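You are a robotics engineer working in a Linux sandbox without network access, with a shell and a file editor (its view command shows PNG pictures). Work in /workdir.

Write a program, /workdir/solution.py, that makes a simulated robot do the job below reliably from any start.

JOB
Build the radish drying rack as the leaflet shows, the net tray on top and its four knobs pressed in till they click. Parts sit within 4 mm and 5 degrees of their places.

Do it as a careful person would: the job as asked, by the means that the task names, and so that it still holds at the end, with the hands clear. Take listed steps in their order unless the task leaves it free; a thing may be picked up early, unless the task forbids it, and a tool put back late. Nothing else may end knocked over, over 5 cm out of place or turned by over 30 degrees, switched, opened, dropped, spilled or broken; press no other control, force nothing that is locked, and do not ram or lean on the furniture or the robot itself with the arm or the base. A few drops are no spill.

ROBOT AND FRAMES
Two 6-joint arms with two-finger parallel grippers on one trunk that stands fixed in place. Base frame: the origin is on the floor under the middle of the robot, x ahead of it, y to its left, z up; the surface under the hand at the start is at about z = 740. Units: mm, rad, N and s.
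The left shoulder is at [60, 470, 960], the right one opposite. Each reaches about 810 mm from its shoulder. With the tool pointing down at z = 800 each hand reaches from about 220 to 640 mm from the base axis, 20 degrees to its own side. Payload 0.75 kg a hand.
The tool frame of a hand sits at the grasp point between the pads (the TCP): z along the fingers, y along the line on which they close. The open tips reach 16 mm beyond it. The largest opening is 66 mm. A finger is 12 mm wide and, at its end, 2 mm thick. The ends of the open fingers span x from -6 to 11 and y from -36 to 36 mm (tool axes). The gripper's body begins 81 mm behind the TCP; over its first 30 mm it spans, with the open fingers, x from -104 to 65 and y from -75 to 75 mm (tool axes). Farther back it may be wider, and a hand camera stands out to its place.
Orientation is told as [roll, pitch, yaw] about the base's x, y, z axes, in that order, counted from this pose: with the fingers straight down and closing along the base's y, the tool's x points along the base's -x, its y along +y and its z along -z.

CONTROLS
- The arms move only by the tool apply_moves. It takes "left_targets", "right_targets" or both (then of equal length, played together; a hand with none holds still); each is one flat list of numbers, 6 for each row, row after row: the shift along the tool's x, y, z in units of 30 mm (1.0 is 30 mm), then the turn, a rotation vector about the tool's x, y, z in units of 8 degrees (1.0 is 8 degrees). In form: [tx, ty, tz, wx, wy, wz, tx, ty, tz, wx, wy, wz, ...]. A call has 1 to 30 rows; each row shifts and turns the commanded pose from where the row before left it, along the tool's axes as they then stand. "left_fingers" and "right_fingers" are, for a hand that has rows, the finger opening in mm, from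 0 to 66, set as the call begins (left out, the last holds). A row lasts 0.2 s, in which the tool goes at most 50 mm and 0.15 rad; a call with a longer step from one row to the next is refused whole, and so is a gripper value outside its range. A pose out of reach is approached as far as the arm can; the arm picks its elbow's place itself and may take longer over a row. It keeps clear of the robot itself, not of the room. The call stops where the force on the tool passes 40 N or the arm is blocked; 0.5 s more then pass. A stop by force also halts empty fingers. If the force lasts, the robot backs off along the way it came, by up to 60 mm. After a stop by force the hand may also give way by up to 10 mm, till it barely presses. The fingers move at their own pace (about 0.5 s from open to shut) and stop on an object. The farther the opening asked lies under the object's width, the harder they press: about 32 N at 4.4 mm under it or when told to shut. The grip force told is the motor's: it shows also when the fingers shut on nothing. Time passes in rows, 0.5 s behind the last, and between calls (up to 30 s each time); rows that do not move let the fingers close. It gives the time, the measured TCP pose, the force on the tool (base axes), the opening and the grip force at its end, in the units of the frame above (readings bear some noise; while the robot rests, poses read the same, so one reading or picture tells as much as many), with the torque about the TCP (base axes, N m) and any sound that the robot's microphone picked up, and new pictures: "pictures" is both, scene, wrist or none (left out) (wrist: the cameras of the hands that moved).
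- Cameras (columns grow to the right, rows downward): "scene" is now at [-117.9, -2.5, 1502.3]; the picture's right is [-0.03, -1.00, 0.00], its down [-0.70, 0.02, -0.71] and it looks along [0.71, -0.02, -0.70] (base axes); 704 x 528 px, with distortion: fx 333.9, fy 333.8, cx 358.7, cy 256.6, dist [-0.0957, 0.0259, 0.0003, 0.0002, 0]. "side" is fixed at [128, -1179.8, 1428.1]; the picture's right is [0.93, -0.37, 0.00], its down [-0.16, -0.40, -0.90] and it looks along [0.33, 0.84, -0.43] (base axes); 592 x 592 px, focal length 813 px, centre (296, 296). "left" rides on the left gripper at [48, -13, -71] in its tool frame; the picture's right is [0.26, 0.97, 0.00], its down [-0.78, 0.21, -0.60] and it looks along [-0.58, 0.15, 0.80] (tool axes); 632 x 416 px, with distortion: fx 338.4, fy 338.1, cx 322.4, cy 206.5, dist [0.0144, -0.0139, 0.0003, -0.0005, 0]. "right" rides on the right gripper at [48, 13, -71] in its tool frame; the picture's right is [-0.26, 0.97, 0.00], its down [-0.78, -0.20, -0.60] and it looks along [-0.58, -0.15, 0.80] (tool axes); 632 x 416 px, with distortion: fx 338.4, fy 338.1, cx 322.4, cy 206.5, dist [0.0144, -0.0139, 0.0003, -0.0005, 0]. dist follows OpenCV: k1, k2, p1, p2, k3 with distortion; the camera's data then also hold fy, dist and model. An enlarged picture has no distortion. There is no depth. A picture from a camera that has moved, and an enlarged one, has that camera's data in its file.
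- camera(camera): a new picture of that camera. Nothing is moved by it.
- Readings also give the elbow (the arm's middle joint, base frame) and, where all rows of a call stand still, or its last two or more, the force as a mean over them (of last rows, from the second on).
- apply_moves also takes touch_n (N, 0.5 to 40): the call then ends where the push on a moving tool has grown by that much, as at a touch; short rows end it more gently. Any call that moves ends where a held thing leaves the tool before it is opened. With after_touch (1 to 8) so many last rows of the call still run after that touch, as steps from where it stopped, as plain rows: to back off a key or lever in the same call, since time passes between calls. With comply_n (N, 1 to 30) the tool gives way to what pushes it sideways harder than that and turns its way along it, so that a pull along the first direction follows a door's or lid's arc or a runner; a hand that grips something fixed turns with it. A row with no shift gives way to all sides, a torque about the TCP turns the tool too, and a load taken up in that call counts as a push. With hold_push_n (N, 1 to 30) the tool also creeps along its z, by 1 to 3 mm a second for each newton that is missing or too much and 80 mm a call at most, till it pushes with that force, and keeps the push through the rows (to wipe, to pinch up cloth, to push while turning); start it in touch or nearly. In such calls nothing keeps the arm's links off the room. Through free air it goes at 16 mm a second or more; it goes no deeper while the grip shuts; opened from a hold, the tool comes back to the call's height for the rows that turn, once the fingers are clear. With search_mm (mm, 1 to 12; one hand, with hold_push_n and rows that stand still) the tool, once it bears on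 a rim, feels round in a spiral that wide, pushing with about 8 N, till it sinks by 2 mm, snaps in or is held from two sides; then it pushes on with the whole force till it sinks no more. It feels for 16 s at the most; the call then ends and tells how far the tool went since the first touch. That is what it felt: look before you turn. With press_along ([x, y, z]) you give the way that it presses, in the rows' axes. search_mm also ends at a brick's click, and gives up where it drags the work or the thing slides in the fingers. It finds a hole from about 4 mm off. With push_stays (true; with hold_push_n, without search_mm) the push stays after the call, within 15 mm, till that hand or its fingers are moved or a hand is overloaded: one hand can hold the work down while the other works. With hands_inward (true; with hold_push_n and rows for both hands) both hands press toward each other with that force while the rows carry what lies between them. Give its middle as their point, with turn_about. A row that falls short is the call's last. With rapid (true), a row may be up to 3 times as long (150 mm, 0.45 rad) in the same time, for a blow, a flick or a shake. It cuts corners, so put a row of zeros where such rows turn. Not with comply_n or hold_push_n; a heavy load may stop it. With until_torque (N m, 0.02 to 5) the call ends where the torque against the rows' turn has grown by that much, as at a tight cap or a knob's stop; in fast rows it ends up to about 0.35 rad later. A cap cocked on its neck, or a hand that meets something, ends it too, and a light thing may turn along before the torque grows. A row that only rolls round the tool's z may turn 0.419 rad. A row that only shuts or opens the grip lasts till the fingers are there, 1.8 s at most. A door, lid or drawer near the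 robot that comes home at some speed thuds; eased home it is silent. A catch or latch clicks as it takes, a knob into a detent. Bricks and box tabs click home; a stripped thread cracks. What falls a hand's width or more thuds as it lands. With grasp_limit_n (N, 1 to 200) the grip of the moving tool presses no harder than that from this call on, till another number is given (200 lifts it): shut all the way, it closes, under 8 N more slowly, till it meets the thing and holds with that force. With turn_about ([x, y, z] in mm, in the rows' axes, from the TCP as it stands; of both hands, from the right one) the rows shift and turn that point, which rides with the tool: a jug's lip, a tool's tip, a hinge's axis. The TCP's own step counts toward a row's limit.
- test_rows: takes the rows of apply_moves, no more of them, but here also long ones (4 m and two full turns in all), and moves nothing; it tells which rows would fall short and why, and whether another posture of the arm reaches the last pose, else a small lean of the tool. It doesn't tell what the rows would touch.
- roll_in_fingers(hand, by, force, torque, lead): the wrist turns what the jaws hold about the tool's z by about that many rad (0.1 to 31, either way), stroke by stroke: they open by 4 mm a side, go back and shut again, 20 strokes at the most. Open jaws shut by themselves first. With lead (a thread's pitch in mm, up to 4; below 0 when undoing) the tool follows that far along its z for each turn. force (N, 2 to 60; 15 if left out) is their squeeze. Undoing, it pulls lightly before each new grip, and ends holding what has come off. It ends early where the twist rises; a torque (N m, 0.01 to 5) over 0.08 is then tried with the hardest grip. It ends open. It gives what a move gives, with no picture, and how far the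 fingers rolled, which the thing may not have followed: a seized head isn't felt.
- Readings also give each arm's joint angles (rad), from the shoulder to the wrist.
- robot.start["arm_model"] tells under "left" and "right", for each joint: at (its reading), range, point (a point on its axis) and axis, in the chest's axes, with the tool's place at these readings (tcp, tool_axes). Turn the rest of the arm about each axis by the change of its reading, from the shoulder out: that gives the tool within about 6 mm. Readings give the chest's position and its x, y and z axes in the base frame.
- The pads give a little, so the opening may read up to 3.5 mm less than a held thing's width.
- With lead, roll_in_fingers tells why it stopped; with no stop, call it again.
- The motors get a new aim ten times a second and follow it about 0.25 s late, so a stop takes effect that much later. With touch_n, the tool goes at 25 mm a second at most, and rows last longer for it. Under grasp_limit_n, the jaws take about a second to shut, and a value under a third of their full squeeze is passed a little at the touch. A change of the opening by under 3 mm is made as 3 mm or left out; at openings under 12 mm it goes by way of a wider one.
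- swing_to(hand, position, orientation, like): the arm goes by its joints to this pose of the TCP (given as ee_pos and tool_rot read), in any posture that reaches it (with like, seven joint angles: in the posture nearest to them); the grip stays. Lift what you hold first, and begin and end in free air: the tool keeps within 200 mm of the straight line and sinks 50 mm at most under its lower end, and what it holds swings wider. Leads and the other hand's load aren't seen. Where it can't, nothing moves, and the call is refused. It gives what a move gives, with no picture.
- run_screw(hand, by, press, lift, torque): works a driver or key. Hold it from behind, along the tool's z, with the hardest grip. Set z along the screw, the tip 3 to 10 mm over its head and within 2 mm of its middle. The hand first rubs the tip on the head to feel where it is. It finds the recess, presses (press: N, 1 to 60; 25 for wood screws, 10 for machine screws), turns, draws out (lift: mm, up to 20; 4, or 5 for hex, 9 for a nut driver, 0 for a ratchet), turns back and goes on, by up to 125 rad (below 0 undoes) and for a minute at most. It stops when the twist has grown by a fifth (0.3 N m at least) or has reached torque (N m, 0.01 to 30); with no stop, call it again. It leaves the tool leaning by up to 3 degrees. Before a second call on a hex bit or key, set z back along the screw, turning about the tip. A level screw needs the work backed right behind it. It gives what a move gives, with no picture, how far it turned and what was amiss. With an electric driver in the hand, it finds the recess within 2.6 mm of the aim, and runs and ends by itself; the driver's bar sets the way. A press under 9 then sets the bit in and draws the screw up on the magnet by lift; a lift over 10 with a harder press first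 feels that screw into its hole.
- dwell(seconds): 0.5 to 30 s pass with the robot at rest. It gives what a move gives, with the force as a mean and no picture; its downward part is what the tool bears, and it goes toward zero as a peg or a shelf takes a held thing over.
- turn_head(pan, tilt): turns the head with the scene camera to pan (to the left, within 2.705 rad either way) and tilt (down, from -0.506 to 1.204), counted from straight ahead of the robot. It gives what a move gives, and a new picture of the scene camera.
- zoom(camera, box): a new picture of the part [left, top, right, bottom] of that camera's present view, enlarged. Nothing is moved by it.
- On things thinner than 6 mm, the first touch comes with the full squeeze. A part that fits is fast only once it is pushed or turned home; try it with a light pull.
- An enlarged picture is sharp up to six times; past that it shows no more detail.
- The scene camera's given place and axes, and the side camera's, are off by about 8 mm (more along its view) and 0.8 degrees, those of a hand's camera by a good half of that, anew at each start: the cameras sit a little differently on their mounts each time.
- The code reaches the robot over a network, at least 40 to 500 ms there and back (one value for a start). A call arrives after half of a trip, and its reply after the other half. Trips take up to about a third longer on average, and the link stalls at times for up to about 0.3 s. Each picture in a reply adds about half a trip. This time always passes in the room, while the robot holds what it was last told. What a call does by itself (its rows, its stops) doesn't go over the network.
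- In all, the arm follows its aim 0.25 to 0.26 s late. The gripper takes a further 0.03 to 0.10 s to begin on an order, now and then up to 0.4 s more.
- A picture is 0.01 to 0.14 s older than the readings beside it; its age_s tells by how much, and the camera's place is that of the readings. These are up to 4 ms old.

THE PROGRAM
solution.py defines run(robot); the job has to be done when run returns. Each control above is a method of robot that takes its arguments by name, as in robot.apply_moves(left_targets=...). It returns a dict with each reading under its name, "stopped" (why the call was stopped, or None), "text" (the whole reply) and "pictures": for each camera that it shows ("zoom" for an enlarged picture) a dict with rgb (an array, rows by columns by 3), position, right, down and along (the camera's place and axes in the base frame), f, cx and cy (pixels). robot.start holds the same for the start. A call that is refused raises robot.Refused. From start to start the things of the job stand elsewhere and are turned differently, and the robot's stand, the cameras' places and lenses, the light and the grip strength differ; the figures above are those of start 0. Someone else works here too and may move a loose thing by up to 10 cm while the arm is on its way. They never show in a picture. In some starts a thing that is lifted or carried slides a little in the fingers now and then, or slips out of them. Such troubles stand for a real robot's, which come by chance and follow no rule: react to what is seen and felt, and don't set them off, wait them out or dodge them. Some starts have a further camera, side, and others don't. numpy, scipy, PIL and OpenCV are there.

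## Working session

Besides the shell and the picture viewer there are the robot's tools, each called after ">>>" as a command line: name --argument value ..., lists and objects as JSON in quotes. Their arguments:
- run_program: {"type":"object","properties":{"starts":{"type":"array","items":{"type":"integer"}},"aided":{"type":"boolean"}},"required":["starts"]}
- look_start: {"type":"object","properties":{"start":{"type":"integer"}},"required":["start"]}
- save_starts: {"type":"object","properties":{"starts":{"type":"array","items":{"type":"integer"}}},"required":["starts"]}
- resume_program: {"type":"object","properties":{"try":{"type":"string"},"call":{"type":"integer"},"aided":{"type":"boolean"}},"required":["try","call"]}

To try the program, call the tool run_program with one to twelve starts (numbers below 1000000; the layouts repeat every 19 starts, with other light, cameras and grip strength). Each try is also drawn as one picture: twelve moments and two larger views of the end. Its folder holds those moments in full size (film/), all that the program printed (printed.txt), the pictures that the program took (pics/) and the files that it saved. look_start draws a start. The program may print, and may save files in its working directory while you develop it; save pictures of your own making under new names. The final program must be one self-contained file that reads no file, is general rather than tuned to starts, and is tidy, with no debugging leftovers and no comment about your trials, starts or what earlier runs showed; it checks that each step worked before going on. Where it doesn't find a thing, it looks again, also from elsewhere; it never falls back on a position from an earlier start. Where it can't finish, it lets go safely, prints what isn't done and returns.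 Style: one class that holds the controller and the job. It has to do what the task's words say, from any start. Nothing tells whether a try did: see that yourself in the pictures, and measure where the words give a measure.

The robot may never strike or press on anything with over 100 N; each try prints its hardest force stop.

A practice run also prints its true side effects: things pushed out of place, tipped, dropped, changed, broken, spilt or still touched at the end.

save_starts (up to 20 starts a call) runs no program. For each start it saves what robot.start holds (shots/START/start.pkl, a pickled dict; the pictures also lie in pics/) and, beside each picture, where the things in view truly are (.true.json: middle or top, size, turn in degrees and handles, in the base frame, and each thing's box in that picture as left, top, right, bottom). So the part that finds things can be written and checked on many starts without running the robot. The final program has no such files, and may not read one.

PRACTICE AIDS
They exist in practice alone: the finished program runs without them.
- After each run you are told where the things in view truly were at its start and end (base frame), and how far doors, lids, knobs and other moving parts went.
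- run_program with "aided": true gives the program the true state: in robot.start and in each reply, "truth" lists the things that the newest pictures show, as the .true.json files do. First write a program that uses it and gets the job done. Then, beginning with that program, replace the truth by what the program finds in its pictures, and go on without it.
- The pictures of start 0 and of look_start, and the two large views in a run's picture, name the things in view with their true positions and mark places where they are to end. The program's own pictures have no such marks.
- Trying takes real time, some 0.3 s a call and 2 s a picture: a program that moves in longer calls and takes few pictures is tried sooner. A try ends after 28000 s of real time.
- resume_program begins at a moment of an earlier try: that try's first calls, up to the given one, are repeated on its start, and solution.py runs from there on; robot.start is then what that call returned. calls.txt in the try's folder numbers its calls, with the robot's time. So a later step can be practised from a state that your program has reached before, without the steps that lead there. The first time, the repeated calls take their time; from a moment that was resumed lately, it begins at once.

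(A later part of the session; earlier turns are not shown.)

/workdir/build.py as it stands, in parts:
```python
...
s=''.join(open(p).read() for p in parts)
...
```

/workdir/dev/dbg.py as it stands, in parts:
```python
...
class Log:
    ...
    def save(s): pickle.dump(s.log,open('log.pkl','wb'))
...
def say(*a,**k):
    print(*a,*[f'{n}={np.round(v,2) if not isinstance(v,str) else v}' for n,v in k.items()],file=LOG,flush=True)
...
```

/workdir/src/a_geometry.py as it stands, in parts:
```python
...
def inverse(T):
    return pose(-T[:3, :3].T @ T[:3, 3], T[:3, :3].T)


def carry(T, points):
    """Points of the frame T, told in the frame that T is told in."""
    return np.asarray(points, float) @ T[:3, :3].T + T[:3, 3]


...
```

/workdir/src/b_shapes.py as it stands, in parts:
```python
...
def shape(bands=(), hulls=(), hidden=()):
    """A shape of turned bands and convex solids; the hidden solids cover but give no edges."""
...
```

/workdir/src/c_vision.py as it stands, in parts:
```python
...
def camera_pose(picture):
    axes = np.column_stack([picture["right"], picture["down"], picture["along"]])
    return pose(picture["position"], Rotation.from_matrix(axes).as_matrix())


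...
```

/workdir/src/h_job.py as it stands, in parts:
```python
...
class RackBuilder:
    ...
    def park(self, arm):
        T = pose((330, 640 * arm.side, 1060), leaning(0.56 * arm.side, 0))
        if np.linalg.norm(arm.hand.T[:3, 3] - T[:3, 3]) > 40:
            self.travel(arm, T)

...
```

```bash
cd /workdir && cat src/dd_search.py src/e_arms.py
```

```text
# ---------------------------------------------------------------- finding the parts

CELL = 4.0
PLAN = np.stack(np.meshgrid(np.arange(170, 960, CELL), np.arange(-800, 801, CELL), indexing="ij"), -1)
MIDDLE = (np.abs(PLAN[..., 0] - 520) < 240) & (np.abs(PLAN[..., 1]) < 520)
LOOKS = np.array([(0, 0, 0), (-0.1, 0.35, 0.5), (-0.25, 0.46, 0.42), (-0.3, 0.42, 0.28), (-0.6, 0.5, 0.45),
                  (0.05, 0.17, 0.12), (-0.15, -0.41, 0.46), (-0.25, 1.0, 0.16), (-0.55, 0.17, 0.12)], np.float32)
LOOK_SPREAD = np.array([0.25, 0.11, 0.1], np.float32)


def plan_pixels(view, height):
    """Where the cells of the plan, at a height above the table, lie in a view."""
    return project(view, np.dstack([PLAN, np.full(PLAN.shape[:2], TABLE_Z + height)]))


def balance(view):
    """Adds to a view of the whole table its tints, told against the table's, and the table's cells: bare and all."""
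    looks = tint(cv2.GaussianBlur(view.rgb, (0, 0), 1.0))
    view.looks = looks - np.median(sample(looks, plan_pixels(view, 0))[MIDDLE], axis=0)
    view.table = np.ones(MIDDLE.shape, np.uint8)
    view.bare = material_plan(view, 0)[..., TABLE] > 0.5
    _, patches = cv2.connectedComponents(cv2.morphologyEx(view.bare.astype(np.uint8), cv2.MORPH_OPEN, np.ones((5, 5))))
    top = np.isin(patches, patches[MIDDLE]) & (patches > 0)
    view.table = cv2.fillConvexPoly(0 * view.table, cv2.convexHull(np.argwhere(top)[:, ::-1].astype(np.int32)), 1)


def material_plan(view, height):
    """For each cell of the plan, the share in which it looks like each material."""
    pixels = plan_pixels(view, height)
    gaps = (((sample(view.looks, pixels)[:, :, None] - LOOKS) / LOOK_SPREAD) ** 2).sum(-1)
    shares = np.exp((gaps.min(-1, keepdims=True) - gaps) / 2)
    return shares / shares.sum(-1, keepdims=True) * (inside(view, pixels) * view.table)[..., None]


def covered(view, things, height):
    """The cells of the plan that these things cover in the view."""
    rays = sight_rays(view, plan_pixels(view, height).reshape(-1, 2))
    return (cast(things, world(view.camera)[:3, 3], rays)[3] >= 0).reshape(PLAN.shape[:2])


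def grown(mask, by):
    return cv2.distanceTransform((~mask).astype(np.uint8), cv2.DIST_L2, 3) * CELL <= by


def best_outline(layers, height):
    """Lays a pattern of rectangular bands, each (plan, outer and inner half sizes), on the plan: (score, pose)."""
    cells = np.stack(np.meshgrid(*[CELL * np.arange(-46, 47)] * 2, indexing="ij"), -1)
    best = (-np.inf, None)
    for angle in np.radians(np.arange(-90, 90, 5)):
        local, score = np.abs(cells @ about_z(angle)[:2, :2]), 0
        for plan, outer, inner in layers:
            band = (np.all(local < outer, -1) & ~np.all(local < inner, -1)).astype(np.float32)
            score = score + cv2.filter2D(plan.astype(np.float32), -1, band / band.sum(), borderType=cv2.BORDER_CONSTANT)
        place = PLAN.reshape(-1, 2)[score.argmax()]
        best = max(best, (score.max(), pose((*place, TABLE_Z + height), about_z(angle))), key=lambda b: b[0])
    return best


def seek_tray(view, kind, height, things):
    """The likeliest pose for a tray that stands at a height, apart from these things: (score, pose)."""
    plan = material_plan(view, height + 22) * ~covered(view, things, height + 22)[..., None]
    wood = plan[..., [BAMBOO, BROWN]].sum(-1)
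    floor = plan[..., {METAL: [METAL, DARK], BAMBOO: [BAMBOO, BROWN, BOARD, HOLE], NET: [NET]}[FLOORS[kind]]].sum(-1)
    return best_outline([(wood, (115, 73), (105, 63)), (floor, (92, 50), 0), (-0.4 * wood, (148, 106), (138, 96))], height)


def seek_board(view, things):
    plan = material_plan(view, 16) * ~covered(view, things, 16)[..., None]
    wood = plan[..., [BOARD, BROWN, HOLE]].sum(-1) + 0.5 * plan[..., BAMBOO]
    return best_outline([(wood, (142, 19), 0), (0.5 * (plan[..., TABLE] - wood), (168, 46), (156, 34))], 0)


def blobs(view, things, materials, least):
    """Patches of these materials that no known thing accounts for: where each one's middle meets what lies below."""
    mask = material_plan(view, 10)[..., materials].sum(-1) > 0.6
    count, _, stats, centres = cv2.connectedComponentsWithStats((mask & ~grown(covered(view, things, 10), 4)).astype(np.uint8))
    eye = world(view.camera)[:3, 3]
    return [unit(np.r_[PLAN[0, 0] + CELL * centres[k, ::-1], TABLE_Z + 10] - eye) for k in range(1, count)
            if least < stats[k, cv2.CC_STAT_AREA] * CELL ** 2 < 8 * least]


def likeliest(view, things, guesses):
    """Of guesses at one thing, None among them for its absence, the one that makes the scene most like the view."""
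    corners = np.concatenate([project(view, carry(world(g), SKINS[g.kind])) for g in guesses if g is not None])
    pixels = np.mgrid[tuple(slice(a, b, 1.5) for a, b in zip(corners.min(0), corners.max(0)))].reshape(2, -1).T
    eye, rays = world(view.camera)[:3, 3], sight_rays(view, pixels)
    seen = sample(view.looks, pixels[None])[0]
    depth, behind, _, _ = cast(things, eye, rays)
    misses = []
    for guess in guesses:
        reach, material, _, owner = cast([] if guess is None else [guess], eye, rays)
        material = np.where((owner == 0) & (reach < depth + 3), material, behind)
        misses.append(np.minimum((((seen - LOOKS[material]) / LOOK_SPREAD) ** 2).sum(1), 16).sum())
    return guesses[int(np.argmin(misses))]
# ---------------------------------------------------------------- arms and hands

UPPER_ARM, UPPER_BEND, FOREARM, HAND_LENGTH = 305.86, 0.196, 300.0, 199.8
JOINT_LOW = np.array([-1.9, -1.5, 0.6, -2.6, 0.22, -2.98])
JOINT_HIGH = np.array([1.9, 1.15, 2.95, 2.6, 2.12, 2.98])
FRICTION = np.array([1.5, 13.0, 5.0, 2.0, 2.0, 2.0]) / 1000
SAG = np.array([0, -10.0, 0, 0, 0, 0]) / 1000
SHIFT_GRID = np.array(list(itertools.product(range(-4, 5), repeat=3)), float)
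ERROR_SPREAD = np.r_[np.full(6, 0.05), spread(12, 1.2), spread(1, 0.3)]
MOUNTS = {"left": (48, -12.7, -70, -0.544, -0.4181, 1.2642),
          "right": (48, 12.7, -70, -0.4479, -0.5822, 1.7592)}
HAND_BODY = [block((-28, 28), (-75, 75), (-115, -78), DARK), block((-112, 0), (-32, 32), (-160, -86), DARK),
             block((25, 67), (-30, 30), (-110, -62), DARK), block((-38, 38), (-45, 45), (-225, -110), DARK)]


def finger_shape(side):
    blade = [(x, y, 16.2) for x in (-1.55, 8.36) for y in (0, 2)]
    blade += [(x, y, -39.7) for x, y in ((21.1, 5.46), (19.67, 26.3), (-21.43, 5.46), (-20.43, 26.3))]
    knuckle = [(x, y, z) for y in (2, 30)
               for x, z in ((19.6, -36.7), (28.6, -45.7), (32.6, -53.7), (29.6, -65), (-22.4, -39.7), (-30.4, -65))]
    return shape([], [hull(np.multiply(blade, (1, side, 1)), DARK)], [hull(np.multiply(knuckle, (1, side, 1)), DARK)])


def make_arm(name):
    """An arm: its joints as read (q) and as commanded (aim), its errors, and the nodes of its hand."""
    side = 1 if name == "left" else -1
    hand = frame(np.eye(4))
    return SimpleNamespace(
        name=name, side=side, shoulder=np.array([60.0, 470 * side, 960]), hand=hand, held=None,
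        signs=np.array([-side, 1, 1, -side, 1, -side]), q=None, aim=None, way=np.zeros(6), sag=SAG.copy(),
        errors=np.zeros(18), slack=np.eye(4), sightings=[], width=66.0,
        camera=frame(twist(np.array(MOUNTS[name])), hand),
        fingers=[frame(np.eye(4), hand, finger_shape(s), kind="finger") for s in (-1, 1)])


def elbow_and_wrist(q):
    upper, fore = q[1] + UPPER_BEND, q[1] + q[2]
    elbow = UPPER_ARM * np.array([np.sin(upper), 0, np.cos(upper)])
    return np.array([elbow, elbow + FOREARM * np.array([np.sin(fore), 0, np.cos(fore)])]) @ about_z(q[0]).T


def forward(q):
    """The tool's pose, seen from the shoulder."""
    R = about_z(q[0]) @ about_y(q[1] + q[2]) @ about_z(q[3]) @ about_y(q[4]) @ about_z(q[5])
    return pose(elbow_and_wrist(q)[1] + HAND_LENGTH * R[:, 2], R)


def backward(T):
    """The joints for a tool pose seen from the shoulder, elbow up; None if it lies too far."""
    wrist = T[:3, 3] - HAND_LENGTH * T[:3, 2]
    out, span = np.hypot(*wrist[:2]), np.linalg.norm(wrist)
    cosine = (UPPER_ARM ** 2 + span ** 2 - FOREARM ** 2) / (2 * UPPER_ARM * span)
    if cosine > 1:
        return None
    upper = np.arctan2(out, wrist[2]) - np.arccos(cosine)
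    fore = np.arctan2(out - UPPER_ARM * np.sin(upper), wrist[2] - UPPER_ARM * np.cos(upper))
    M = (about_z(bearing(wrist)) @ about_y(fore)).T @ T[:3, :3]
    return np.array([bearing(wrist), upper - UPPER_BEND, fore - upper + UPPER_BEND, np.arctan2(M[1, 2], M[0, 2]),
                     np.arccos(np.clip(M[2, 2], -1, 1)), np.arctan2(M[2, 1], -M[2, 0])])


def jacobian(q):
    """How the tool shifts and turns, in base axes, with each joint."""
    T = forward(q)
    moved = [forward(q + step) for step in 1e-5 * np.eye(6)]
    return 1e5 * np.array([np.r_[M[:3, 3] - T[:3, 3], rotation_vector(M[:3, :3] @ T[:3, :3].T)] for M in moved]).T


def modelled_pose(arm, q, errors):
    """Where the hand truly is at these readings, given the errors of the joints, the base and the tool."""
    return shifted(twist(errors[6:12]) @ forward(q + errors[:6]) @ twist(errors[12:]), arm.shoulder)


def hand_pose(arm, q):
    return modelled_pose(arm, q, arm.errors) @ arm.slack


def joints_for(arm, T, margin=0.0):
    """The readings that truly put the hand at T; None if they lie beyond the limits less a margin."""
    errors = arm.errors
    q = backward(inverse(twist(errors[6:12])) @ shifted(T, -arm.shoulder) @ inverse(twist(errors[12:]) @ arm.slack))
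    if q is None:
        return None
    q = wrap(q - errors[:6])
    return q if np.all((q > JOINT_LOW + margin) & (q < JOINT_HIGH - margin)) else None


def learn_errors(arm):
    """Fits the arm's errors to the poses in which its camera has seen the hand."""
    def misses(x):
        return np.concatenate([untwist(inverse(modelled_pose(arm, q, x * ERROR_SPREAD)) @ T) / doubt
                               for q, T, doubt in arm.sightings] + [x])

    arm.errors = least_squares(misses, arm.errors / ERROR_SPREAD, loss="soft_l1", f_scale=2.5, max_nfev=12).x * ERROR_SPREAD


def give_way(way, step, band):
    """What joints do when their aims step: how far they move, and how far they then pull against their friction."""
    strain = way * band + step
    return strain - np.clip(strain, -band, band), np.clip(strain / band, -1, 1)


def shift_for(arm, q, way, point, goal, height_weight):
    """The shift of the command that brings a point of the hand nearest to goal, whichever joints stick."""
    here = carry(hand_pose(arm, q), point)
    motion = 1e5 * np.array([carry(hand_pose(arm, q + step), point) - here for step in 1e-5 * np.eye(6)])
    steps = np.linalg.inv(jacobian(q))[:, :3].T
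    best = miss = goal - here
    for size in (4.5, 1.2, 0.3):
        shifts = best + size * SHIFT_GRID
        cost = 0.004 * ((shifts - miss) ** 2).sum(1)
        for band in (0.75 * FRICTION, 1.25 * FRICTION):
            cost += (((give_way(way, shifts @ steps, band)[0] @ motion - miss) * (1, 1, height_weight)) ** 2).sum(1)
        best = shifts[cost.argmin()]
    return best


def leaning(heading, tilt, roll=0.0):
    """A tool that points down and leans its tips toward heading, the camera behind them; degrees of tilt and roll."""
    return about_z(heading) @ about_y(np.pi - np.radians(tilt)) @ about_z(np.radians(roll))


def rows_between(aims):
    """The rows of apply_moves that take the commanded pose through these joint aims."""
    poses = [forward(aim) for aim in aims]
    steps = [untwist(inverse(A) @ B) for A, B in zip(poses, poses[1:])]
    return np.array(steps) / np.r_[np.full(3, 30), np.full(3, np.radians(8))]


def joint_line(start, end, step=38.0, eased=True):
    """Joint vectors from start (left out) to end, with the tool going step mm a row at most."""
    A, B = forward(start), forward(end)
    length = max(np.abs(end - start)[:3].max() * 400, np.linalg.norm(B[:3, 3] - A[:3, 3]))
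    count = int(max(length / step, np.abs(end - start).max() / 0.12)) + 1
    while True:
        share = np.arange(count + 1) / count
        share = 0.2 * share + 0.4 * (1 - np.cos(np.pi * share)) if eased else share
        path = start + np.outer(share, end - start)
        rows = rows_between(path)
        excess = max(np.linalg.norm(rows[:, :3], axis=1).max() * 30 / step, np.linalg.norm(rows[:, 3:], axis=1).max() / 0.88)
        if excess <= 1:
            return list(path[1:])
        count = int(count * excess) + 1
```

```bash
cd /workdir && cat src/f_room.py src/g_plans.py
```

```text
# ---------------------------------------------------------------- room to move

SAFE_GAP = 25.0
PLATFORM = np.array([(x, y, z) for y in range(-700, 701, 14)
                     for x, z in ((190, 790), (190, 820), (190, 850), (160, 850), (130, 850), (100, 850))], float)


def clearance(arm, q, points, width, load=None, tips=True):
    """The least gap between the arm at q, with its load, and the points or the table (which the tips may near)."""
    T = hand_pose(arm, q)
    solids = [(solid, T) for solid in HAND_BODY]
    for side, finger in zip((-1, 1), arm.fingers):
        solids += [(solid, T @ pose((0, side * width / 2, 0))) for solid in finger.shape.solids]
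    gaps = [carry(P, edges)[..., 2].min() - TABLE_Z for (_, edges, _), P in (solids if tips else solids[:len(HAND_BODY)])]
    if load is not None:
        solids.append((BOXES[load.kind], T @ load.T))
        gaps.append(carry(T @ load.T, SKINS[load.kind])[:, 2].min() - TABLE_Z)
    elbow, wrist = arm.shoulder + elbow_and_wrist(q)
    along = ((points - elbow) @ (wrist - elbow) / FOREARM ** 2).clip(0, 1)
    gaps.append(np.linalg.norm(points - elbow - np.outer(along, wrist - elbow), axis=1).min() - 45)
    points = points[np.linalg.norm(points - T[:3, 3], axis=1) < 280]
    if len(points):
        for (planes, _, _), P in solids:
            normals = planes[:, :3] @ P[:3, :3].T
            gaps.append((normals @ points.T + (planes[:, 3] - normals @ P[:3, 3])[:, None]).max(0).min())
    return min(gaps)


def raised(arm, q, level, pull):
    """The joints for the same hand, lifted to a level and drawn toward the shoulder, further if need be."""
    T = hand_pose(arm, q)
    inward = unit((arm.shoulder - T[:3, 3]) * (1, 1, 0))
    for more in range(0, 200, 30):
        found = joints_for(arm, shifted(T, max(0, level - T[2, 3]) * UP + (pull + more) * inward))
        if found is not None:
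            return found
    return q


def route(arm, goal, points):
    """A path of joint vectors to goal, as low and direct as the points allow; None if all would touch."""
    def gap(q):
        return clearance(arm, q, points, arm.width, arm.held)

    ends = [(hand_pose(arm, q)[:3, 3], gap(q)) for q in (arm.q, goal)]
    low = min(place[2] for place, _ in ends)
    detours = sorted(itertools.product(range(0, 361, 40), (0, 70, 140)), key=lambda d: d[0] + 1.3 * d[1])
    best, best_lack = None, 0.7 * SAFE_GAP
    for lift, pull in detours:
        stops = [arm.q] + [raised(arm, q, low + lift, pull) for q in (arm.q, goal)] + [goal]
        lack = 0.0
        for q in (q for a, b in zip(stops, stops[1:]) for q in joint_line(a, b, 22, eased=False)):
            place = hand_pose(arm, q)[:3, 3]
            wanted = min([SAFE_GAP] + [free + 0.2 * np.linalg.norm(place - end) - 3 for end, free in ends])
            found = gap(q)
            lack = max(lack, SAFE_GAP * (wanted - found) / max(wanted, 4.0))
            if lack >= best_lack:
                break
        if lack < best_lack:
            best, best_lack = stops, lack
        if lack <= 0:
            break
    if best is None:
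        return None
    return [q for a, b in zip(best, best[1:]) if np.abs(a - b).max() > 1e-4 for q in joint_line(a, b)] + [goal]


# ---------------------------------------------------------------- grips

BACK_OFF, HOVER = 45.0, 24.0
OPENINGS = {"post": 38, "knob": 44, "drip tray": 28, "slatted tray": 28, "net tray": 28}
WIDTHS = {"post": 2 * POST_RADIUS, "knob": 2 * KNOB_RADIUS, "drip tray": 8, "slatted tray": 8, "net tray": 8}
SPINS = [pose(turn=about_z(angle)) for angle in np.radians(np.arange(0, 360, 15))]


def is_lying(T):
    return abs(T[2, 2]) < 0.7


def laid(place, heading):
    """The pose of a post or knob that lies with its top toward heading."""
    return pose(place, about_z(heading) @ about_y(np.pi / 2))


def pinch(place, heading, tilt, room):
    """The hand that pinches at place and reaches no farther than room below it; tilt in degrees."""
    R = leaning(heading, tilt)
    corner = max(-R[2, 0] * (x - 1.5) for x in (-5, 9))
    return pose(place, R) @ pose((-1.5, 0, -max(2.0, 16.2 + (room - corner) / R[2, 2])))


def grasps(thing):
    """Ways to take a thing where it is: for each, its cost and the hand poses that give the same hold."""
    T, kind = world(thing), thing.kind
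    if kind in FLOORS:
        walls = [((x, 68 * s, WALL_TOP), 0, abs(x) / 60) for s in (-1, 1) for x in (0, -35, 35)]
        walls += [((110 * s, 0, WALL_TOP), np.pi / 2, 0.6) for s in (-1, 1)]
        return [(cost + abs(tilt) / 40, [T @ pinch(place, heading + flip, tilt, WALL_TOP - FLOOR_TOP - 3)])
                for place, heading, cost in walls for flip in (0, np.pi) for tilt in (0, 12, -12, 24, -24, 36)]
    radius = WIDTHS[kind] / 2
    middle = (0, 0, 9.5 if kind == "knob" else 42 if not is_lying(T) else 36)
    if is_lying(T):
        heading = bearing(T[:, 2])
        return [(0.0, [pinch(carry(T, middle), heading + flip, tilt, radius - 2.2)])
                for flip in (0, np.pi) for tilt in (-38, -33, -25, -12, 0, 12, 25, 33, 39, 45, 51)]
    return [(abs(tilt - 20) / 40, [T @ spin @ pinch(middle, 0, tilt, middle[2] - 1.5) for spin in SPINS])
            for tilt in (0, 10, 18, 26, 34, 42, 50, -20, -35)]


def posture_cost(q):
    room = np.minimum(q - JOINT_LOW, JOINT_HIGH - q)
    return (0.06 / (room + 0.04)).sum() + 0.3 * abs(q[3]) + 0.05 * abs(q[5])


def best_station(arm, poses, points, opening, load=None):
    """Of the hand poses for taking or leaving a thing, the cheapest that can be come to and left: (cost, pose)."""
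    reachable = []
    for T in poses:
        if T[2, 2] > 0.25 or np.linalg.norm(T[:3, 3] - arm.shoulder) > 800:
            continue
        joints = []
        for P in (T, shifted(T, HOVER * UP), T @ pose((0, 0, -BACK_OFF))):
            joints.append(joints_for(arm, P, 0.05))
            if joints[-1] is None:
                break
        else:
            reachable.append((max(posture_cost(q) for q in joints), T, joints))
    best = (np.inf, None)
    for cost, T, (at, above, behind) in sorted(reachable, key=lambda r: r[0]):
        if cost >= best[0]:
            break
        gap = clearance(arm, at, points, opening, tips=False)
        if gap > 3:
            gap = min(gap, clearance(arm, behind, points, opening), clearance(arm, above, points, opening, load) + 3)
        if gap > 3:
            best = min(best, (cost + max(0.0, 12 / gap - 0.6), T), key=lambda b: b[0])
    return best
```

```bash
cd /workdir && cat src/h_job.py
```

```text
# ---------------------------------------------------------------- the job

class Trouble(Exception):
    """A step did not go as planned."""


class RackBuilder:
    """Drives both arms and builds the rack."""

    def __init__(self, robot):
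        self.robot = robot
        self.arms = [make_arm("left"), make_arm("right")]
        self.things, self.fence = [], np.zeros((0, 3))
        self.head = frame(np.eye(4))
        self.read(robot.start)
        for arm in self.arms:
            arm.aim = arm.q.copy()

    # ------------------------------------------------------------ moving

    def read(self, reply):
        for arm in self.arms:
            arm.q = np.delete(reply[f"{arm.name}_joint angles"], 2) * arm.signs
            arm.width = reply[f"{arm.name}_gripper_width"]
            arm.force = np.array(reply[f"{arm.name}_ft_force"])
            arm.hand.T = hand_pose(arm, arm.q)
            for side, finger in zip((-1, 1), arm.fingers):
                finger.T = pose((0, side * arm.width / 2, 0))

    def send(self, arm, aims, opening=None, **options):
        """Takes the commanded pose through these joint aims."""
        aims = [q for a, b in zip([arm.aim] + aims, aims) for q in joint_line(a, b, 48, eased=False)]
        if opening is not None:
            options[f"{arm.name}_fingers"] = opening
        for first in range(0, len(aims), 30):
            batch = aims[first:first + 30]
            options[f"{arm.name}_targets"] = rows_between([arm.aim] + batch).ravel().tolist()
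            reply = self.robot.apply_moves(**options)
            self.read(reply)
            if reply["stopped"] or "out of reach" in reply["text"]:
                arm.aim, arm.way, arm.sag = arm.q + SAG, np.zeros(6), SAG.copy()
                raise Trouble(f"the {arm.name} arm stopped: {reply['stopped'] or 'out of reach'}")
            arm.aim = batch[-1]
        return reply

    def drive(self, arm, path, **options):
        """Moves the joints along a path through free air, each aimed ahead by its friction."""
        q, aims = arm.q, []
        for goal in path:
            arm.way = np.where(np.abs(goal - q) > 1e-4, np.sign(goal - q), arm.way)
            q = goal
            aims.append(q + FRICTION * arm.way + arm.sag)
        reply = self.send(arm, aims, **options)
        arm.sag += 0.5 * (q - arm.q)
        return reply

    def slide(self, arm, point, goal, step=5.0, height_weight=1.0, **options):
        """Takes a point of the hand straight to goal. The command only shifts, as small turns get lost."""
        start, first = carry(arm.hand.T, point), arm.q
        q, aims = arm.q, [arm.aim]
        count = int(np.linalg.norm(goal - start) / step) + 1
        for place in np.linspace(start, goal, count + 1)[1:]:
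            aim = backward(shifted(forward(aims[-1]), shift_for(arm, q, arm.way, point, place, height_weight)))
            if aim is None:
                raise Trouble(f"the {arm.name} arm cannot reach")
            aim = aims[-1] + wrap(aim - aims[-1])
            moved, arm.way = give_way(arm.way, aim - aims[-1], FRICTION)
            q = q + moved
            aims.append(aim)
        reply = self.send(arm, aims[1:], **options)
        unforeseen = (np.abs(q - first) < 1e-4) & (np.abs(arm.q - first) > 0.0035)
        arm.way = np.where(unforeseen, np.sign(arm.q - first), arm.way)
        return reply

    def settle(self, arm, point, goal, height=1.5):
        """Brings a point of the hand onto goal: sideways as well as can be read, in height to within height."""
        for _ in range(5):
            miss = goal - carry(arm.hand.T, point)
            self.note('settle', miss=miss, way=arm.way)
            if np.hypot(*miss[:2]) < 0.7 and abs(miss[2]) < height:
                break
            self.slide(arm, point, goal, 12, 0.7 / height)

    def square_up(self, arm, T, tolerance):
        """Turns the hand to T, first a little aside so that the last turn is large enough to be followed."""
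        for _ in range(4):
            miss = rotation_vector(T[:3, :3] @ arm.hand.T[:3, :3].T)
            self.note('square', miss=np.degrees(miss))
            if np.linalg.norm(miss / np.radians(tolerance)) < 1:
                break
            goal = self.reach(arm, T)
            arm.sag = arm.aim - arm.q - FRICTION * arm.way
            self.drive(arm, [goal + (0, -0.004, 0, 0, 0.03, 0), goal])

    def reach(self, arm, T):
        q = joints_for(arm, T)
        if q is None:
            raise Trouble(f"the {arm.name} arm cannot reach")
        return q

    def obstacles(self, *left_out):
        things = [t for t in self.things if not any(t is other for other in left_out)]
        return np.concatenate([PLATFORM, self.fence] + [carry(world(t), SKINS[t.kind]) for t in things])

    def travel(self, arm, T, **options):
        """Takes the hand to T, clear of everything."""
        arm.slack = np.eye(4)
        path = route(arm, self.reach(arm, T), self.obstacles(arm.held))
        if path is None:
            raise Trouble(f"no free way for the {arm.name} arm")
        self.drive(arm, path, **options)

    def grip(self, arm, opening):
        return self.send(arm, [arm.aim] * 2, opening=opening)

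    def park(self, arm):
        T = pose((330, 640 * arm.side, 1060), leaning(0.56 * arm.side, 0))
        if np.linalg.norm(arm.hand.T[:3, 3] - T[:3, 3]) > 40:
            self.travel(arm, T)

    # ------------------------------------------------------------ seeing

    def hand_view(self, arm):
        return make_view(self.send(arm, [arm.aim], pictures="wrist")["pictures"][arm.name], arm.camera)

    def calibrate(self, arm, tray):
        """Finds where the camera sits on the hand, and the arm's errors, from pictures of a tray."""
        centre = world(tray)[:3, 3]
        heading = bearing(centre - arm.shoulder)
        out = about_z(heading)[:, 0]
        near = max(0.0, np.linalg.norm((centre - arm.shoulder)[:2]) - 500)
        stations = ((20, 190, 0, 0, 0), (-110, 150, 0, 28, 0), (-20, 170, 0, 15, 80), (0, 190, 0, 30, 160),
                    (-20, 170, 0, 15, -80), (-40, 170, 1.3, 25, 0), (-40, 170, -1.3, 25, 0))
        for ahead, height, turn, tilt, roll in stations:
            T = pose(centre + (ahead - near) * out + height * UP, leaning(heading + turn, tilt, roll))
            if joints_for(arm, T, 0.05) is None:
                continue
            self.travel(arm, T, opening=66)
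            view = self.hand_view(arm)
            if not arm.sightings:
                for doubt in (spread((3, 3, 6), 0.4), spread(1, 0.3)):
                    fit([view], arm.fingers, [(arm.camera, doubt)])
            doubt = spread(*((14, 3.5), (8, 2.5), (5, 1.5))[min(len(arm.sightings), 2)])
            groups, left = fit([view], self.things + arm.fingers, [(arm.hand, doubt)], wanted=self.things)
            share, count = agreement(groups)
            self.note('calib', view, groups, share=share, count=count, miss=deg(untwist(inverse(hand_pose(arm, arm.q)) @ arm.hand.T)), left=deg(left[0]))
            if share > 0.7 and count > 60:
                arm.sightings.append((arm.q, arm.hand.T, left[0] + spread(0.5, 0.12)))
                learn_errors(arm)
                arm.hand.T = hand_pose(arm, arm.q)


def run(robot):
    RackBuilder(robot).work()
```

```bash
cd /workdir && cat dev/e1.py dev/e5.py dev/dbg.py dev/lib.py build.py
```

```text
def truth_things(T):
    out=[];seen=set()
    for t in T:
        c=np.array(t['centre']);a=np.radians(t['yaw']);n=t['name']
        if (n,tuple(c)) in seen: continue
        seen.add((n,tuple(c)))
        if 'tray' in n: out.append(part(n,pose(c-[0,0,16],about_z(a))))
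        elif 'knob' in n:
            R=about_z(a+np.pi)@about_y(np.pi/2);out.append(part('knob',pose(c-4.5*R[:,2],R)))
    P=np.array(sorted({tuple(t['centre']) for t in T if 'post' in t['name']}));dy=[o for o in out if o.kind=='drip tray'][0].T[1,3]
    for side in (P[P[:,1]>dy],P[P[:,1]<dy]):
        d=unit(side[-1]-side[0]);c=side.mean(0)-48*d
        b=part('board',pose([c[0],c[1],740],about_z(bearing(d))));out.append(b)
        for k in range(2,6): out.append(part('post',pose(HOLES[k]),b))
    return out
def root(n): return lineage(n)[-1]
class X(RackBuilder):
    def of(s,k): return [t for t in s.things if t.kind==k]
    def tr(s,name,near):
        T=[t for t in s.robot.truth if name in t['name']]
        if T: t=min(T,key=lambda t:np.linalg.norm(np.array(t['centre'])-near));say('   truth',t)
    def look(s,arm,target,tag,loose=()):
        view=s.hand_view(arm);scene=s.things+arm.fingers
        if arm.held:
            T0=arm.held.T;g,l=fit([view],scene,[(arm.held,spread(3,3))],wanted=[arm.held])
            s.note(tag+' held',view,g,ag=agreement(g),moved=deg(untwist(inverse(T0)@arm.held.T)),left=deg(l[0]))
        if target is None: return
        r=root(target);T0=r.T;H0=arm.hand.T
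        want=[t for t in s.things if root(t) is r]
        g,l=fit([view],scene,[(arm.hand,spread(1.5,.4)),(r,spread((3,3,0),(0,0,1.5)) if r.kind!='knob' else spread((0,2,2),(5,0,0)))]+[(p,spread(.3,(2,2,0))) for p in loose],wanted=want)
        arm.slack=inverse(modelled_pose(arm,arm.q,arm.errors))@arm.hand.T
        s.note(tag,view,g,ag=agreement(g),slack=deg(untwist(arm.slack)),moved=deg(untwist(inverse(T0)@r.T)))
        for p in loose: say('   post',deg(untwist(p.T)))
    def st(s,arm,T,tag,r=None):
        s.note(tag,miss=np.r_[arm.hand.T[:3,3]-T[:3,3],np.degrees(rotation_vector(arm.hand.T[:3,:3]@T[:3,:3].T))],F=arm.force,w=arm.width)
        if r:
            s.sound(r)
            
    def setup(s,which=(0,1)):
        for a in s.arms: s.park(a)
        r=s.robot.turn_head(pan=0,tilt=0.85);s.read(r)
        s.things=truth_things(s.robot.truth)
        for i in which:
            s.calibrate(s.arms[i],s.of(('slatted tray','net tray')[i])[0]);say('errors',s.arms[i].errors*np.r_[[57.3]*6,[1]*3,[57.3]*3,[1]*3,[57.3]*3])
            s.park(s.arms[i])
    def plan(s,thing,goals):
        best=(np.inf,);t0=time.time();pts=s.obstacles(thing);op=OPENINGS[thing.kind]
        for arm in s.arms:
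            arm.slack=np.eye(4)
            for cost,poses in grasps(thing):
                c1,T1=best_station(arm,poses,pts,op)
                if cost+c1>=best[0]: continue
                W=world(thing)
                hold=inverse(T1)@W
                c2,T2=best_station(arm,[g@inverse(hold) for g in goals],pts,op)
                if cost+c1+c2<best[0]: best=(cost+c1+c2,arm,T1,T2,hold)
        say('plan',thing.kind,best[0],time.time()-t0)
        if len(best)>1: say('  ',best[1].name,'tilts',angle_between(best[2][:3,2],-UP),angle_between(best[3][:3,2],-UP),best[2][2,0],joints_for(best[1],best[2]),joints_for(best[1],best[3]))
        return best
    def carry_to(s,thing,seat,goals,lower=None):
        cost,arm,T1,T2,hold=s.plan(thing,goals);O=np.zeros(3);op=OPENINGS[thing.kind];tray=thing.kind in FLOORS
        for a in s.arms:
            if a is not arm: s.park(a)
        goal=T2@hold
        if seat is not None: goal=inverse(world(seat))@goal
        G=lambda:world(thing)@inverse(hold)
        s.travel(arm,T1@pose((0,0,-BACK_OFF)),opening=op);s.look(arm,thing,'pre',[thing] if thing.kind=='post' else [])
        if thing.kind=='knob': s.tr('knob',T1[:3,3])
        s.square_up(arm,G()@pose((0,0,-BACK_OFF+5)),1.2)
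        s.slide(arm,O,carry(G(),(0,0,-20)),10);s.slide(arm,O,G()[:3,3]+2*UP,7);s.settle(arm,O,G()[:3,3],1.0);s.st(arm,G(),'at')
        r=s.grip(arm,0);s.st(arm,G(),'gripped',r);attach(thing,arm.hand);arm.held=thing
        tip=carry(thing.T,(0,0,0 if tray else -PEG))
        g=carry(arm.hand.T,tip)+HOVER*UP;r=s.slide(arm,tip,g,4);s.note('lifted',miss=carry(arm.hand.T,tip)-g,F=arm.force)
        S=lambda:(world(seat)@goal if seat is not None else goal)
        H=lambda z:shifted(S(),z*UP)@inverse(thing.T)
        s.travel(arm,H(HOVER));s.look(arm,seat,'hover')
        tip=carry(thing.T,(0,0,0 if tray else -PEG));P=lambda z:carry(H(z),tip)
        s.square_up(arm,H(HOVER-2),(1,1,.3) if tray else 1.2)
        s.slide(arm,tip,P(17),4);s.settle(arm,tip,P(15))
        if tray: s.look(arm,seat,'hover2');s.settle(arm,tip,P(15))
        for z in (7,-1):
            r=s.slide(arm,tip,P(z),3);s.note(f'down {z}',miss=carry(arm.hand.T,tip)-P(0),F=arm.force);s.sound(r)
        if lower: lower(arm,tip,P(0))
        r=s.grip(arm,op);s.sound(r);arm.held=None;thing.parent=seat;thing.T=goal
        s.slide(arm,O,carry(arm.hand.T,(0,0,-BACK_OFF)),10);s.look(arm,thing,'after');s.tr(thing.kind,world(thing)[:3,3])
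    def sound(s,r):
        x=[l for l in r['text'].split('\n') if not l.startswith(('t:','left','right','chest','head'))]
        if x: say('   ',x)
    def press(s,arm,tip,P):
        for k in range(9):
            m=carry(arm.hand.T,tip)-P
            r=s.send(arm,[backward(shifted(forward(arm.aim),np.r_[-m[:2],-3]))]);s.note('press',miss=carry(arm.hand.T,tip)-P,F=arm.force,uq=1000*(arm.aim-arm.q),cmd=forward(arm.aim)[:3,3]-forward(arm.q)[:3,3]);s.sound(r)
            if 'click' in r['text']: break
        arm.way=np.zeros(6);s.drive(arm,[arm.q])
    def work(s):
        s.setup()
        drip=s.of('drip tray')[0];tray=drip
        s.carry_to(drip,None,[pose((470,-25,740),about_z(a)) for a in (np.pi/2,-np.pi/2)])
        def corners(tray): return sorted(CORNERS,key=lambda c:(np.sign(carry(world(tray),c)[1]),-carry(world(tray),c)[0]))
        for nxt in ('slatted tray','net tray'):
            for c in corners(tray):
                y=carry(world(tray),c)[1]
                p=min([p for p in s.of('post') if p.parent.kind=='board' and (world(p)[1,3]>0)==(y>0)],key=lambda p:world(p)[0,3])
                s.carry_to(p,tray,[world(tray)@pose(c)@sp for sp in SPINS])
            t=s.of(nxt)[0];s.carry_to(t,tray,[world(tray)@pose((0,0,90),about_z(a)) for a in (0,np.pi)]);tray=t
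        for c in corners(tray):
            goals=[world(tray)@pose(c)@sp for sp in SPINS]
            k=min([k for k in s.of('knob') if k.parent is None],key=lambda k:s.plan(k,goals)[0])
            if s.plan(k,goals)[0]<99: s.carry_to(k,tray,goals,s.press)
        for a in s.arms: s.park(a)
def run(robot):
    rb=Log(robot)
    try: X(rb).work()
    except Exception: say(traceback.format_exc());print(traceback.format_exc())
    finally: rb.save()
class X(X):
    def show(s,tag,r=None):
        T=s.robot.truth;r=s.robot.log[-1][2];s.drip=getattr(s,'drip',None) or s.of('drip tray')[0];c=world(s.drip)[:3,3]
        say('   ',tag,r['t'],[l for l in r['text'].split('\n') if 'heard' in l],sorted({(t['name'][:1],*map(int,t['centre']),t['tilt'])+((int(t['yaw']),) if 'tray' in t['name'] else ()) for t in T if t['centre'][2]>790 or 'drip' in t['name']}))
    def carry_to(s,thing,seat,goals,lower=None):
        cost,arm,T1,T2,hold=s.plan(thing,goals);O=np.zeros(3);op=OPENINGS[thing.kind];tray=thing.kind in FLOORS
        for a in s.arms:
            if a is not arm: s.park(a)
        goal=T2@hold
        if seat is not None: goal=inverse(world(seat))@goal
        G=lambda:world(thing)@inverse(hold)
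        s.travel(arm,T1@pose((0,0,-BACK_OFF)),opening=op);s.look(arm,thing,'pre',[thing] if thing.kind=='post' else [])
        if thing.kind=='knob': s.tr('knob',T1[:3,3])
        s.square_up(arm,G()@pose((0,0,-BACK_OFF+5)),1.2)
        s.slide(arm,O,carry(G(),(0,0,-20)),10);s.slide(arm,O,G()[:3,3]+2*UP,7);s.settle(arm,O,G()[:3,3],1.0);s.st(arm,G(),'at')
        r=s.grip(arm,0);s.st(arm,G(),'gripped',r);attach(thing,arm.hand);arm.held=thing
        tip=carry(thing.T,(0,0,0 if tray else -PEG))
        g=carry(arm.hand.T,tip)+HOVER*UP;r=s.slide(arm,tip,g,4);s.note('lifted',miss=carry(arm.hand.T,tip)-g,F=arm.force)
        s.put(arm,seat,goal,lower)
    def put(s,arm,seat,goal,lower=None,start=0):
        thing=arm.held;O=np.zeros(3);op=OPENINGS[thing.kind];tray=thing.kind in FLOORS
        S=lambda:(world(seat)@goal if seat is not None else goal)
        H=lambda z:shifted(S(),z*UP)@inverse(thing.T)
        s.goal=goal
        if start<1:
            s.travel(arm,H(HOVER));s.keep('hover')
        s.look(arm,seat,'hover');s.show('hover')
        tip=carry(thing.T,(0,0,0 if tray else -PEG));P=lambda z:carry(H(z),tip)
        s.square_up(arm,H(HOVER-2),(.5,.5,.25) if tray else .5)
        s.slide(arm,tip,P(17),4);s.settle(arm,tip,P(15));s.show('15')
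        if tray: s.look(arm,seat,'hover2');tip=carry(thing.T,(0,0,0));s.settle(arm,tip,P(15));s.show('15')
        for z in (10,6,3,.3):
            s.settle(arm,tip,P(z),.8);s.show(f'{z} {carry(arm.hand.T,tip)-P(0)} {np.degrees(world(thing)[:2,2])} {arm.force}')
        s.keep('seated')
        if lower: lower(arm,tip,P(0))
        r=s.grip(arm,op);s.show('open');arm.held=None;thing.parent=seat;thing.T=goal
        s.slide(arm,O,carry(arm.hand.T,(0,0,-BACK_OFF)),10);s.look(arm,thing,'after');s.show('after');s.keep('done')
        if any('thud' in l[2]['text'] for l in s.robot.log[-3:]): raise Trouble('thud')
import pickle,time,traceback
np.set_printoptions(precision=1,suppress=True,linewidth=200)
def deg(x): return np.round(np.r_[x[:3],np.degrees(x[3:])],2)
class Log:
    def __init__(s,robot): s.robot=robot;s.log=[('start',{},robot.start)];s.start=robot.start;s.Refused=robot.Refused;s.truth=robot.start.get('truth');s.t=0
    def __getattr__(s,n):
        def f(**k):
            r=getattr(s.robot,n)(**k);s.log.append((n,k,r))
            if r.get('truth'): s.truth=r['truth']
            s.t=r.get('t',s.t)
            return r
        return f
    def save(s): pickle.dump(s.log,open('log.pkl','wb'))
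LOG=open('dbg.txt','w')
def say(*a,**k):
    print(*a,*[f'{n}={np.round(v,2) if not isinstance(v,str) else v}' for n,v in k.items()],file=LOG,flush=True)
def draw(view,groups,scale=1.5):
    im=cv2.resize(view.rgb.clip(0,255).astype(np.uint8),None,fx=scale,fy=scale,interpolation=cv2.INTER_CUBIC)
    for g in groups:
        if g.view is not view: continue
        ok=(g.weight>0)&(np.abs(edge_gaps(g))<1.3) if hasattr(g,'weight') else np.ones(len(g.points),bool)
        for p,o in zip(edge_pixels(g),ok):
            cv2.circle(im,tuple(int(x) for x in np.round(((p+.5)*scale-.5)*16)),14,(0,255,0) if o else (255,0,255),-1,cv2.LINE_AA,4)
    return im
def _note(self,tag,view=None,groups=(),**k):
    n=len(self.robot.log)-1
    say(f'[{n} {self.robot.t:.0f}s] {tag}',**k)
    if view is not None: cv2.imwrite(f'fit_{n:03d}_{tag.replace(" ","_")}.jpg',draw(view,groups)[...,::-1])
RackBuilder.note=_note
import glob,time,pickle,json,sys
for _p in sorted(glob.glob('/workdir/src/*.py')): exec(compile(open(_p).read(),_p,'exec'))
np.set_printoptions(precision=2,suppress=True,linewidth=170)
def draw(view,groups,scale=2):
    im=cv2.resize(view.rgb.clip(0,255).astype(np.uint8),None,fx=scale,fy=scale,interpolation=cv2.INTER_CUBIC)
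    for g in groups:
        if g.view is not view: continue
        ok=(g.weight>0)&(np.abs(edge_gaps(g))<1.3) if hasattr(g,'weight') else np.ones(len(g.points),bool)
        for p,o in zip(edge_pixels(g),ok):
            cv2.circle(im,tuple(int(x) for x in np.round(((p+.5)*scale-.5)*16)),14 if scale<3 else 24,(0,255,0) if o else (255,0,255),-1,cv2.LINE_AA,4)
    return im
def mont(ims,n,path,scale=1):
    h=max(i.shape[0] for i in ims);w=max(i.shape[1] for i in ims)
    ims=[np.pad(i,((0,h-i.shape[0]),(0,w-i.shape[1]),(0,0))) for i in ims]
    while len(ims)%n: ims.append(ims[0]*0)
    m=np.vstack([np.hstack(ims[i:i+n]) for i in range(0,len(ims),n)])
    if scale!=1: m=cv2.resize(m,None,fx=scale,fy=scale,interpolation=cv2.INTER_AREA if scale<1 else cv2.INTER_CUBIC)
    cv2.imwrite(path,m[...,::-1])
def truth_things(T):
    out=[];seen=set()
    for t in T:
        c=np.array(t['centre']);a=np.radians(t['yaw']);n=t['name']
        if (n,tuple(c)) in seen: continue
        seen.add((n,tuple(c)))
        if 'tray' in n: out.append(part(n,pose(c-[0,0,16],about_z(a))))
        elif 'knob' in n:
            R=about_z(a+np.pi)@about_y(np.pi/2);out.append(part('knob',pose(c-4.5*R[:,2],R)))
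    P=np.array(sorted({tuple(t['centre']) for t in T if 'post' in t['name']}));dy=[o for o in out if o.kind=='drip tray'][0].T[1,3]
    for side in (P[P[:,1]>dy],P[P[:,1]<dy]):
        if len(side)<4: continue
        d=unit(side[-1]-side[0]);c=side.mean(0)-48*d
        b=part('board',pose([c[0],c[1],740],about_z(bearing(d))));out.append(b)
        for k in range(2,6): out.append(part('post',pose(HOLES[k]),b))
    return out
def shot(s):
    r=pickle.load(open(f'/workdir/shots/{s}/start.pkl','rb'));T=[]
    for f in sorted(glob.glob(f'/workdir/shots/{s}/pics/*.true.json')):
        t=json.load(open(f));T+=t if isinstance(t,list) else t['things']
    return r,truth_things(T)
import sys,glob
parts=sorted(glob.glob('/workdir/src/*.py'))
s=''.join(open(p).read() for p in parts)
for extra in sys.argv[1:]: s+='\n\n'+open(f'/workdir/dev/{extra}.py').read()
open('/workdir/solution.py','w').write(s.rstrip('\n')+'\n')
compile(s,'solution.py','exec');print(len(s.splitlines()),'lines')
```

```bash
cd /workdir && cat dev/e4.py dev/res.py dev/snap.py my/s1.py; ls runs shots my; ls runs/018_start2 | head -30; ls runs/003_start*/ runs/003_start*/pics | head -80
```

```text
class X(X):
    def show(s,tag,r=None):
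        T=s.robot.truth;r=s.robot.log[-1][2]
        say('   ',tag,r['t'],[l for l in r['text'].split('\n') if 'heard' in l],sorted({(t['name'][:1],*map(int,t['centre']),t['tilt']) for t in T if t['centre'][2]>920 or 'drip' in t['name']}))
    def work(s):
        s.load('/workdir/runs/019_start2/state_22.pkl');net=s.of('net tray')[0];arm=s.arms[0];k=arm.held;O=np.zeros(3)
        s.grip(arm,44);s.show('open');arm.held=None;k.parent=net;k.T=shifted(s.goal,2.3*UP)
        s.slide(arm,O,carry(arm.hand.T,(0,0,-BACK_OFF)),10);s.show('back')
        top=lambda z:carry(world(k),(0,0,KNOB_HEAD+z));tip=np.array([3.4,0,16.2])
        poses=[pose(top(0),leaning(h,t))@pose(-tip) for h in np.radians(np.arange(0,360,30)) for t in (0,8)]
        c,T=best_station(arm,poses,s.obstacles(k),0);say(c,joints_for(arm,T))
        s.travel(arm,shifted(T,HOVER*UP),opening=30);s.look(arm,k,'press');s.grip(arm,0)
        s.slide(arm,tip,top(5),4);s.settle(arm,tip,top(3));s.keep('above');s.show('above')
        P=top(0)
        for n in range(16):
            m=carry(arm.hand.T,tip)-P
            r=s.send(arm,[backward(shifted(forward(arm.aim),np.r_[-m[:2],-3]))]);s.show(f'{carry(arm.hand.T,tip)-P} F={arm.force} uq={1000*(arm.aim-arm.q)} cmd={forward(arm.aim)[:3,3]-forward(arm.q)[:3,3]}')
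            if 'click' in r['text'] or arm.force[2]>35: break
        s.keep('clicked')
        for n in range(12):
            m=carry(arm.hand.T,tip)-P
            r=s.send(arm,[backward(shifted(forward(arm.aim),np.r_[-m[:2],5]))]);s.show(f'{carry(arm.hand.T,tip)-P} F={arm.force}')
            if m[2]>3: break
class X(X):
    def load(s,name):
        s.__dict__.update(pickle.load(open(name if name[0]=='/' else f'/workdir/my/state_{name}.pkl','rb')))
    def show(s,tag,r=None):
        T=s.robot.truth;r=s.robot.log[-1][2]
        print(tag,r['t'],[l for l in r['text'].split('\n') if 'heard' in l],[(*map(int,t['centre']),t['tilt']) for t in T if ('post' in t['name'] and t['centre'][2]!=785) or 'drip' in t['name']])
    def keep(s,tag):
        n=len(s.robot.log)-1;pickle.dump({k:v for k,v in s.__dict__.items() if k!='robot'},open(f'state_{n}.pkl','wb'));say('kept',tag,n)
import sys,pickle,os
run,N=sys.argv[1],int(sys.argv[2])
L=pickle.load(open(f'/workdir/runs/{run}/log.pkl','rb'))
os.makedirs('/workdir/my/tmp',exist_ok=True);os.chdir('/workdir/my/tmp')
G={};exec(open(f'/workdir/runs/{run}/solution.py').read(),G)
class Fake:
    n=0;start=L[0][2];Refused=Exception
    def __getattr__(s,name):
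        def f(**k):
            Fake.n+=1;assert L[Fake.n][0]==name,(Fake.n,name);return L[Fake.n][2]
        return f
RB=G['RackBuilder']
def wrap(name):
    f=getattr(RB,name)
    def g(s,*a,**k):
        if Fake.n>=N:
            pickle.dump({k:v for k,v in s.__dict__.items() if k!='robot'},open(f'/workdir/my/state_{run}_{Fake.n}.pkl','wb'));print('saved',Fake.n);os._exit(0)
        return f(s,*a,**k)
    setattr(RB,name,g)
for n in ('slide','drive','send'): wrap(n)
G['run'](Fake())
import sys;sys.path.insert(0,'/workdir/dev')
from lib import *
for s in range(19):
    r,things=shot(s);p=r['pictures']['scene'];head=frame(camera_pose(p));v=make_view(p,head)
    g,l=fit([v],things,[(head,spread(6,.7))])
    v.rgb=cv2.resize(v.rgb,None,fx=3,fy=3,interpolation=cv2.INTER_CUBIC).clip(0,255);v.f*=3;v.centre=(v.centre+.5)*3-.5;v.size=v.size*3
    t0=time.time();balance(v);known=[];out=[]
    def err(k,T):
        t=min([t for t in things if t.kind==k],key=lambda t:np.linalg.norm(t.T[:3,3]-T[:3,3]));return f'{np.linalg.norm(t.T[:3,3]-T[:3,3]):.0f}mm/{np.degrees(wrap(2*(bearing(t.T[:,0])-bearing(T[:,0])))/2):.0f}'
    for k in ('net tray','drip tray','slatted tray'):
        sc,T=seek_tray(v,k,0,known);out.append(f'{sc:.2f} {err(k,T)}');known.append(part(k,T))
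    for k in range(3):
        sc,T=seek_board(v,known);out.append(f'{sc:.2f} {err("board",T)}');known.append(part('board',T))
    print(s,*out,len(blobs(v,known[:-1],[RED],150)),f'{time.time()-t0:.1f}s',sep=' | ')
my:
a.png
b.png
c.png
col.py
err2.pkl
g.png
k1.py
kfit.py
m.png
mont0.png
mont1.png
mount2.pkl
s1.py
state_010_start2_137.pkl
state_016_start2_25.pkl
tmp
views2.pkl

runs:
002_start0
003_start0
004_start2
005_start2
006_start2
007_start2
008_start2
009_start2
010_start2
011_start2
012_start2
013_start2
014_start2
015_start10
016_start2
017_start2
018_start2
019_start2
020_start2

shots:
0
1
10
11
12
13
14
15
16
17
18
2
3
4
5
6
7
8
9
calls.txt
dbg.txt
film
film.png
fit_003_after.jpg
fit_005_pre.jpg
fit_014_hover.jpg
fit_014_hover_held.jpg
fit_019_hover2.jpg
fit_019_hover2_held.jpg
fit_037_after.jpg
fit_041_pre.jpg
fit_050_hover.jpg
fit_050_hover_held.jpg
fit_066_after.jpg
fit_068_pre.jpg
fit_077_hover.jpg
fit_077_hover_held.jpg
fit_092_after.jpg
fit_095_pre.jpg
fit_103_hover.jpg
fit_103_hover_held.jpg
fit_120_after.jpg
fit_122_pre.jpg
fit_133_hover.jpg
fit_133_hover_held.jpg
fit_148_after.jpg
fit_152_pre.jpg
fit_160_hover.jpg
fit_160_hover_held.jpg
runs/003_start0/:
calls.txt
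film
film.png
log.pkl
pics
printed.txt
solution.py

runs/003_start0/pics:
000_left.json
000_left.png
000_right.json
000_right.png
000_scene.json
000_scene.png
000_side.json
000_side.png
093_left.json
093_left.png
096_left.json
096_left.png
098_left.json
098_left.png
101_left.json
101_left.png
104_left.json
104_left.png
107_left.json
107_left.png
109_left.json
109_left.png
111_left.json
111_left.png
114_left.json
114_left.png
116_left.json
116_left.png
119_left.json
119_left.png
121_left.json
121_left.png
123_left.json
123_left.png
126_left.json
126_left.png
127_left.json
127_left.png
128_left.json
128_left.png
129_left.json
129_left.png
130_left.json
130_left.png
131_scene.json
131_scene.png
```

View /workdir/start0/pics/000_scene.png

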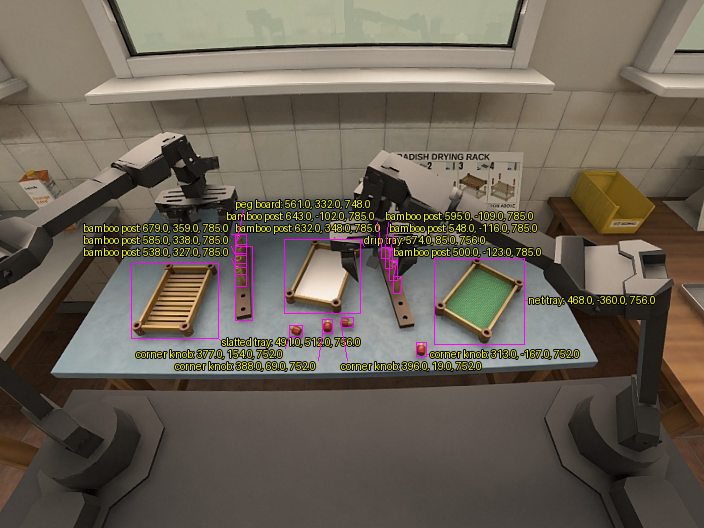

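```bash
cd /workdir && cat > dev/c1.py <<'EOF'
class X(RackBuilder):
    def work(s):
        for a in s.arms: s.park(a)
        p=s.robot.turn_head(pan=0,tilt=0.85)['pictures']['scene']
        say({k:v for k,v in p.items() if k!='rgb'})
        P=carry(inverse(camera_pose(p)),[(x,y,z) for x in (190,800) for y in (-760,760) for z in (740,)]+[(600,0,1000)])
        px=(P[:,:2]/P[:,2:]*p['f']+(p['cx'],p['cy'])).clip(0,p['rgb'].shape[1::-1]);lo,hi=px.min(0),px.max(0);say(lo,hi)
        n=np.ceil((hi-lo)/(240,230)).astype(int);size=(hi-lo)/n
        for i in itertools.product(*map(range,n)):
            a=(lo+size*i-6).clip(0);b=np.minimum(lo+size*i+size+6,p['rgb'].shape[1::-1])
            z=s.robot.zoom(camera='scene',box=[int(v) for v in (*a,*b)]);q=z['pictures']['zoom'];say(a,b,q['rgb'].shape,{k:v for k,v in q.items() if k!='rgb'},z['text'])
def run(robot):
    rb=Log(robot)
    try: X(rb).work()
    except Exception: say(traceback.format_exc());print(traceback.format_exc())
    finally: rb.save()
EOF
python build.py dbg c1
```

```text
1109 lines
```

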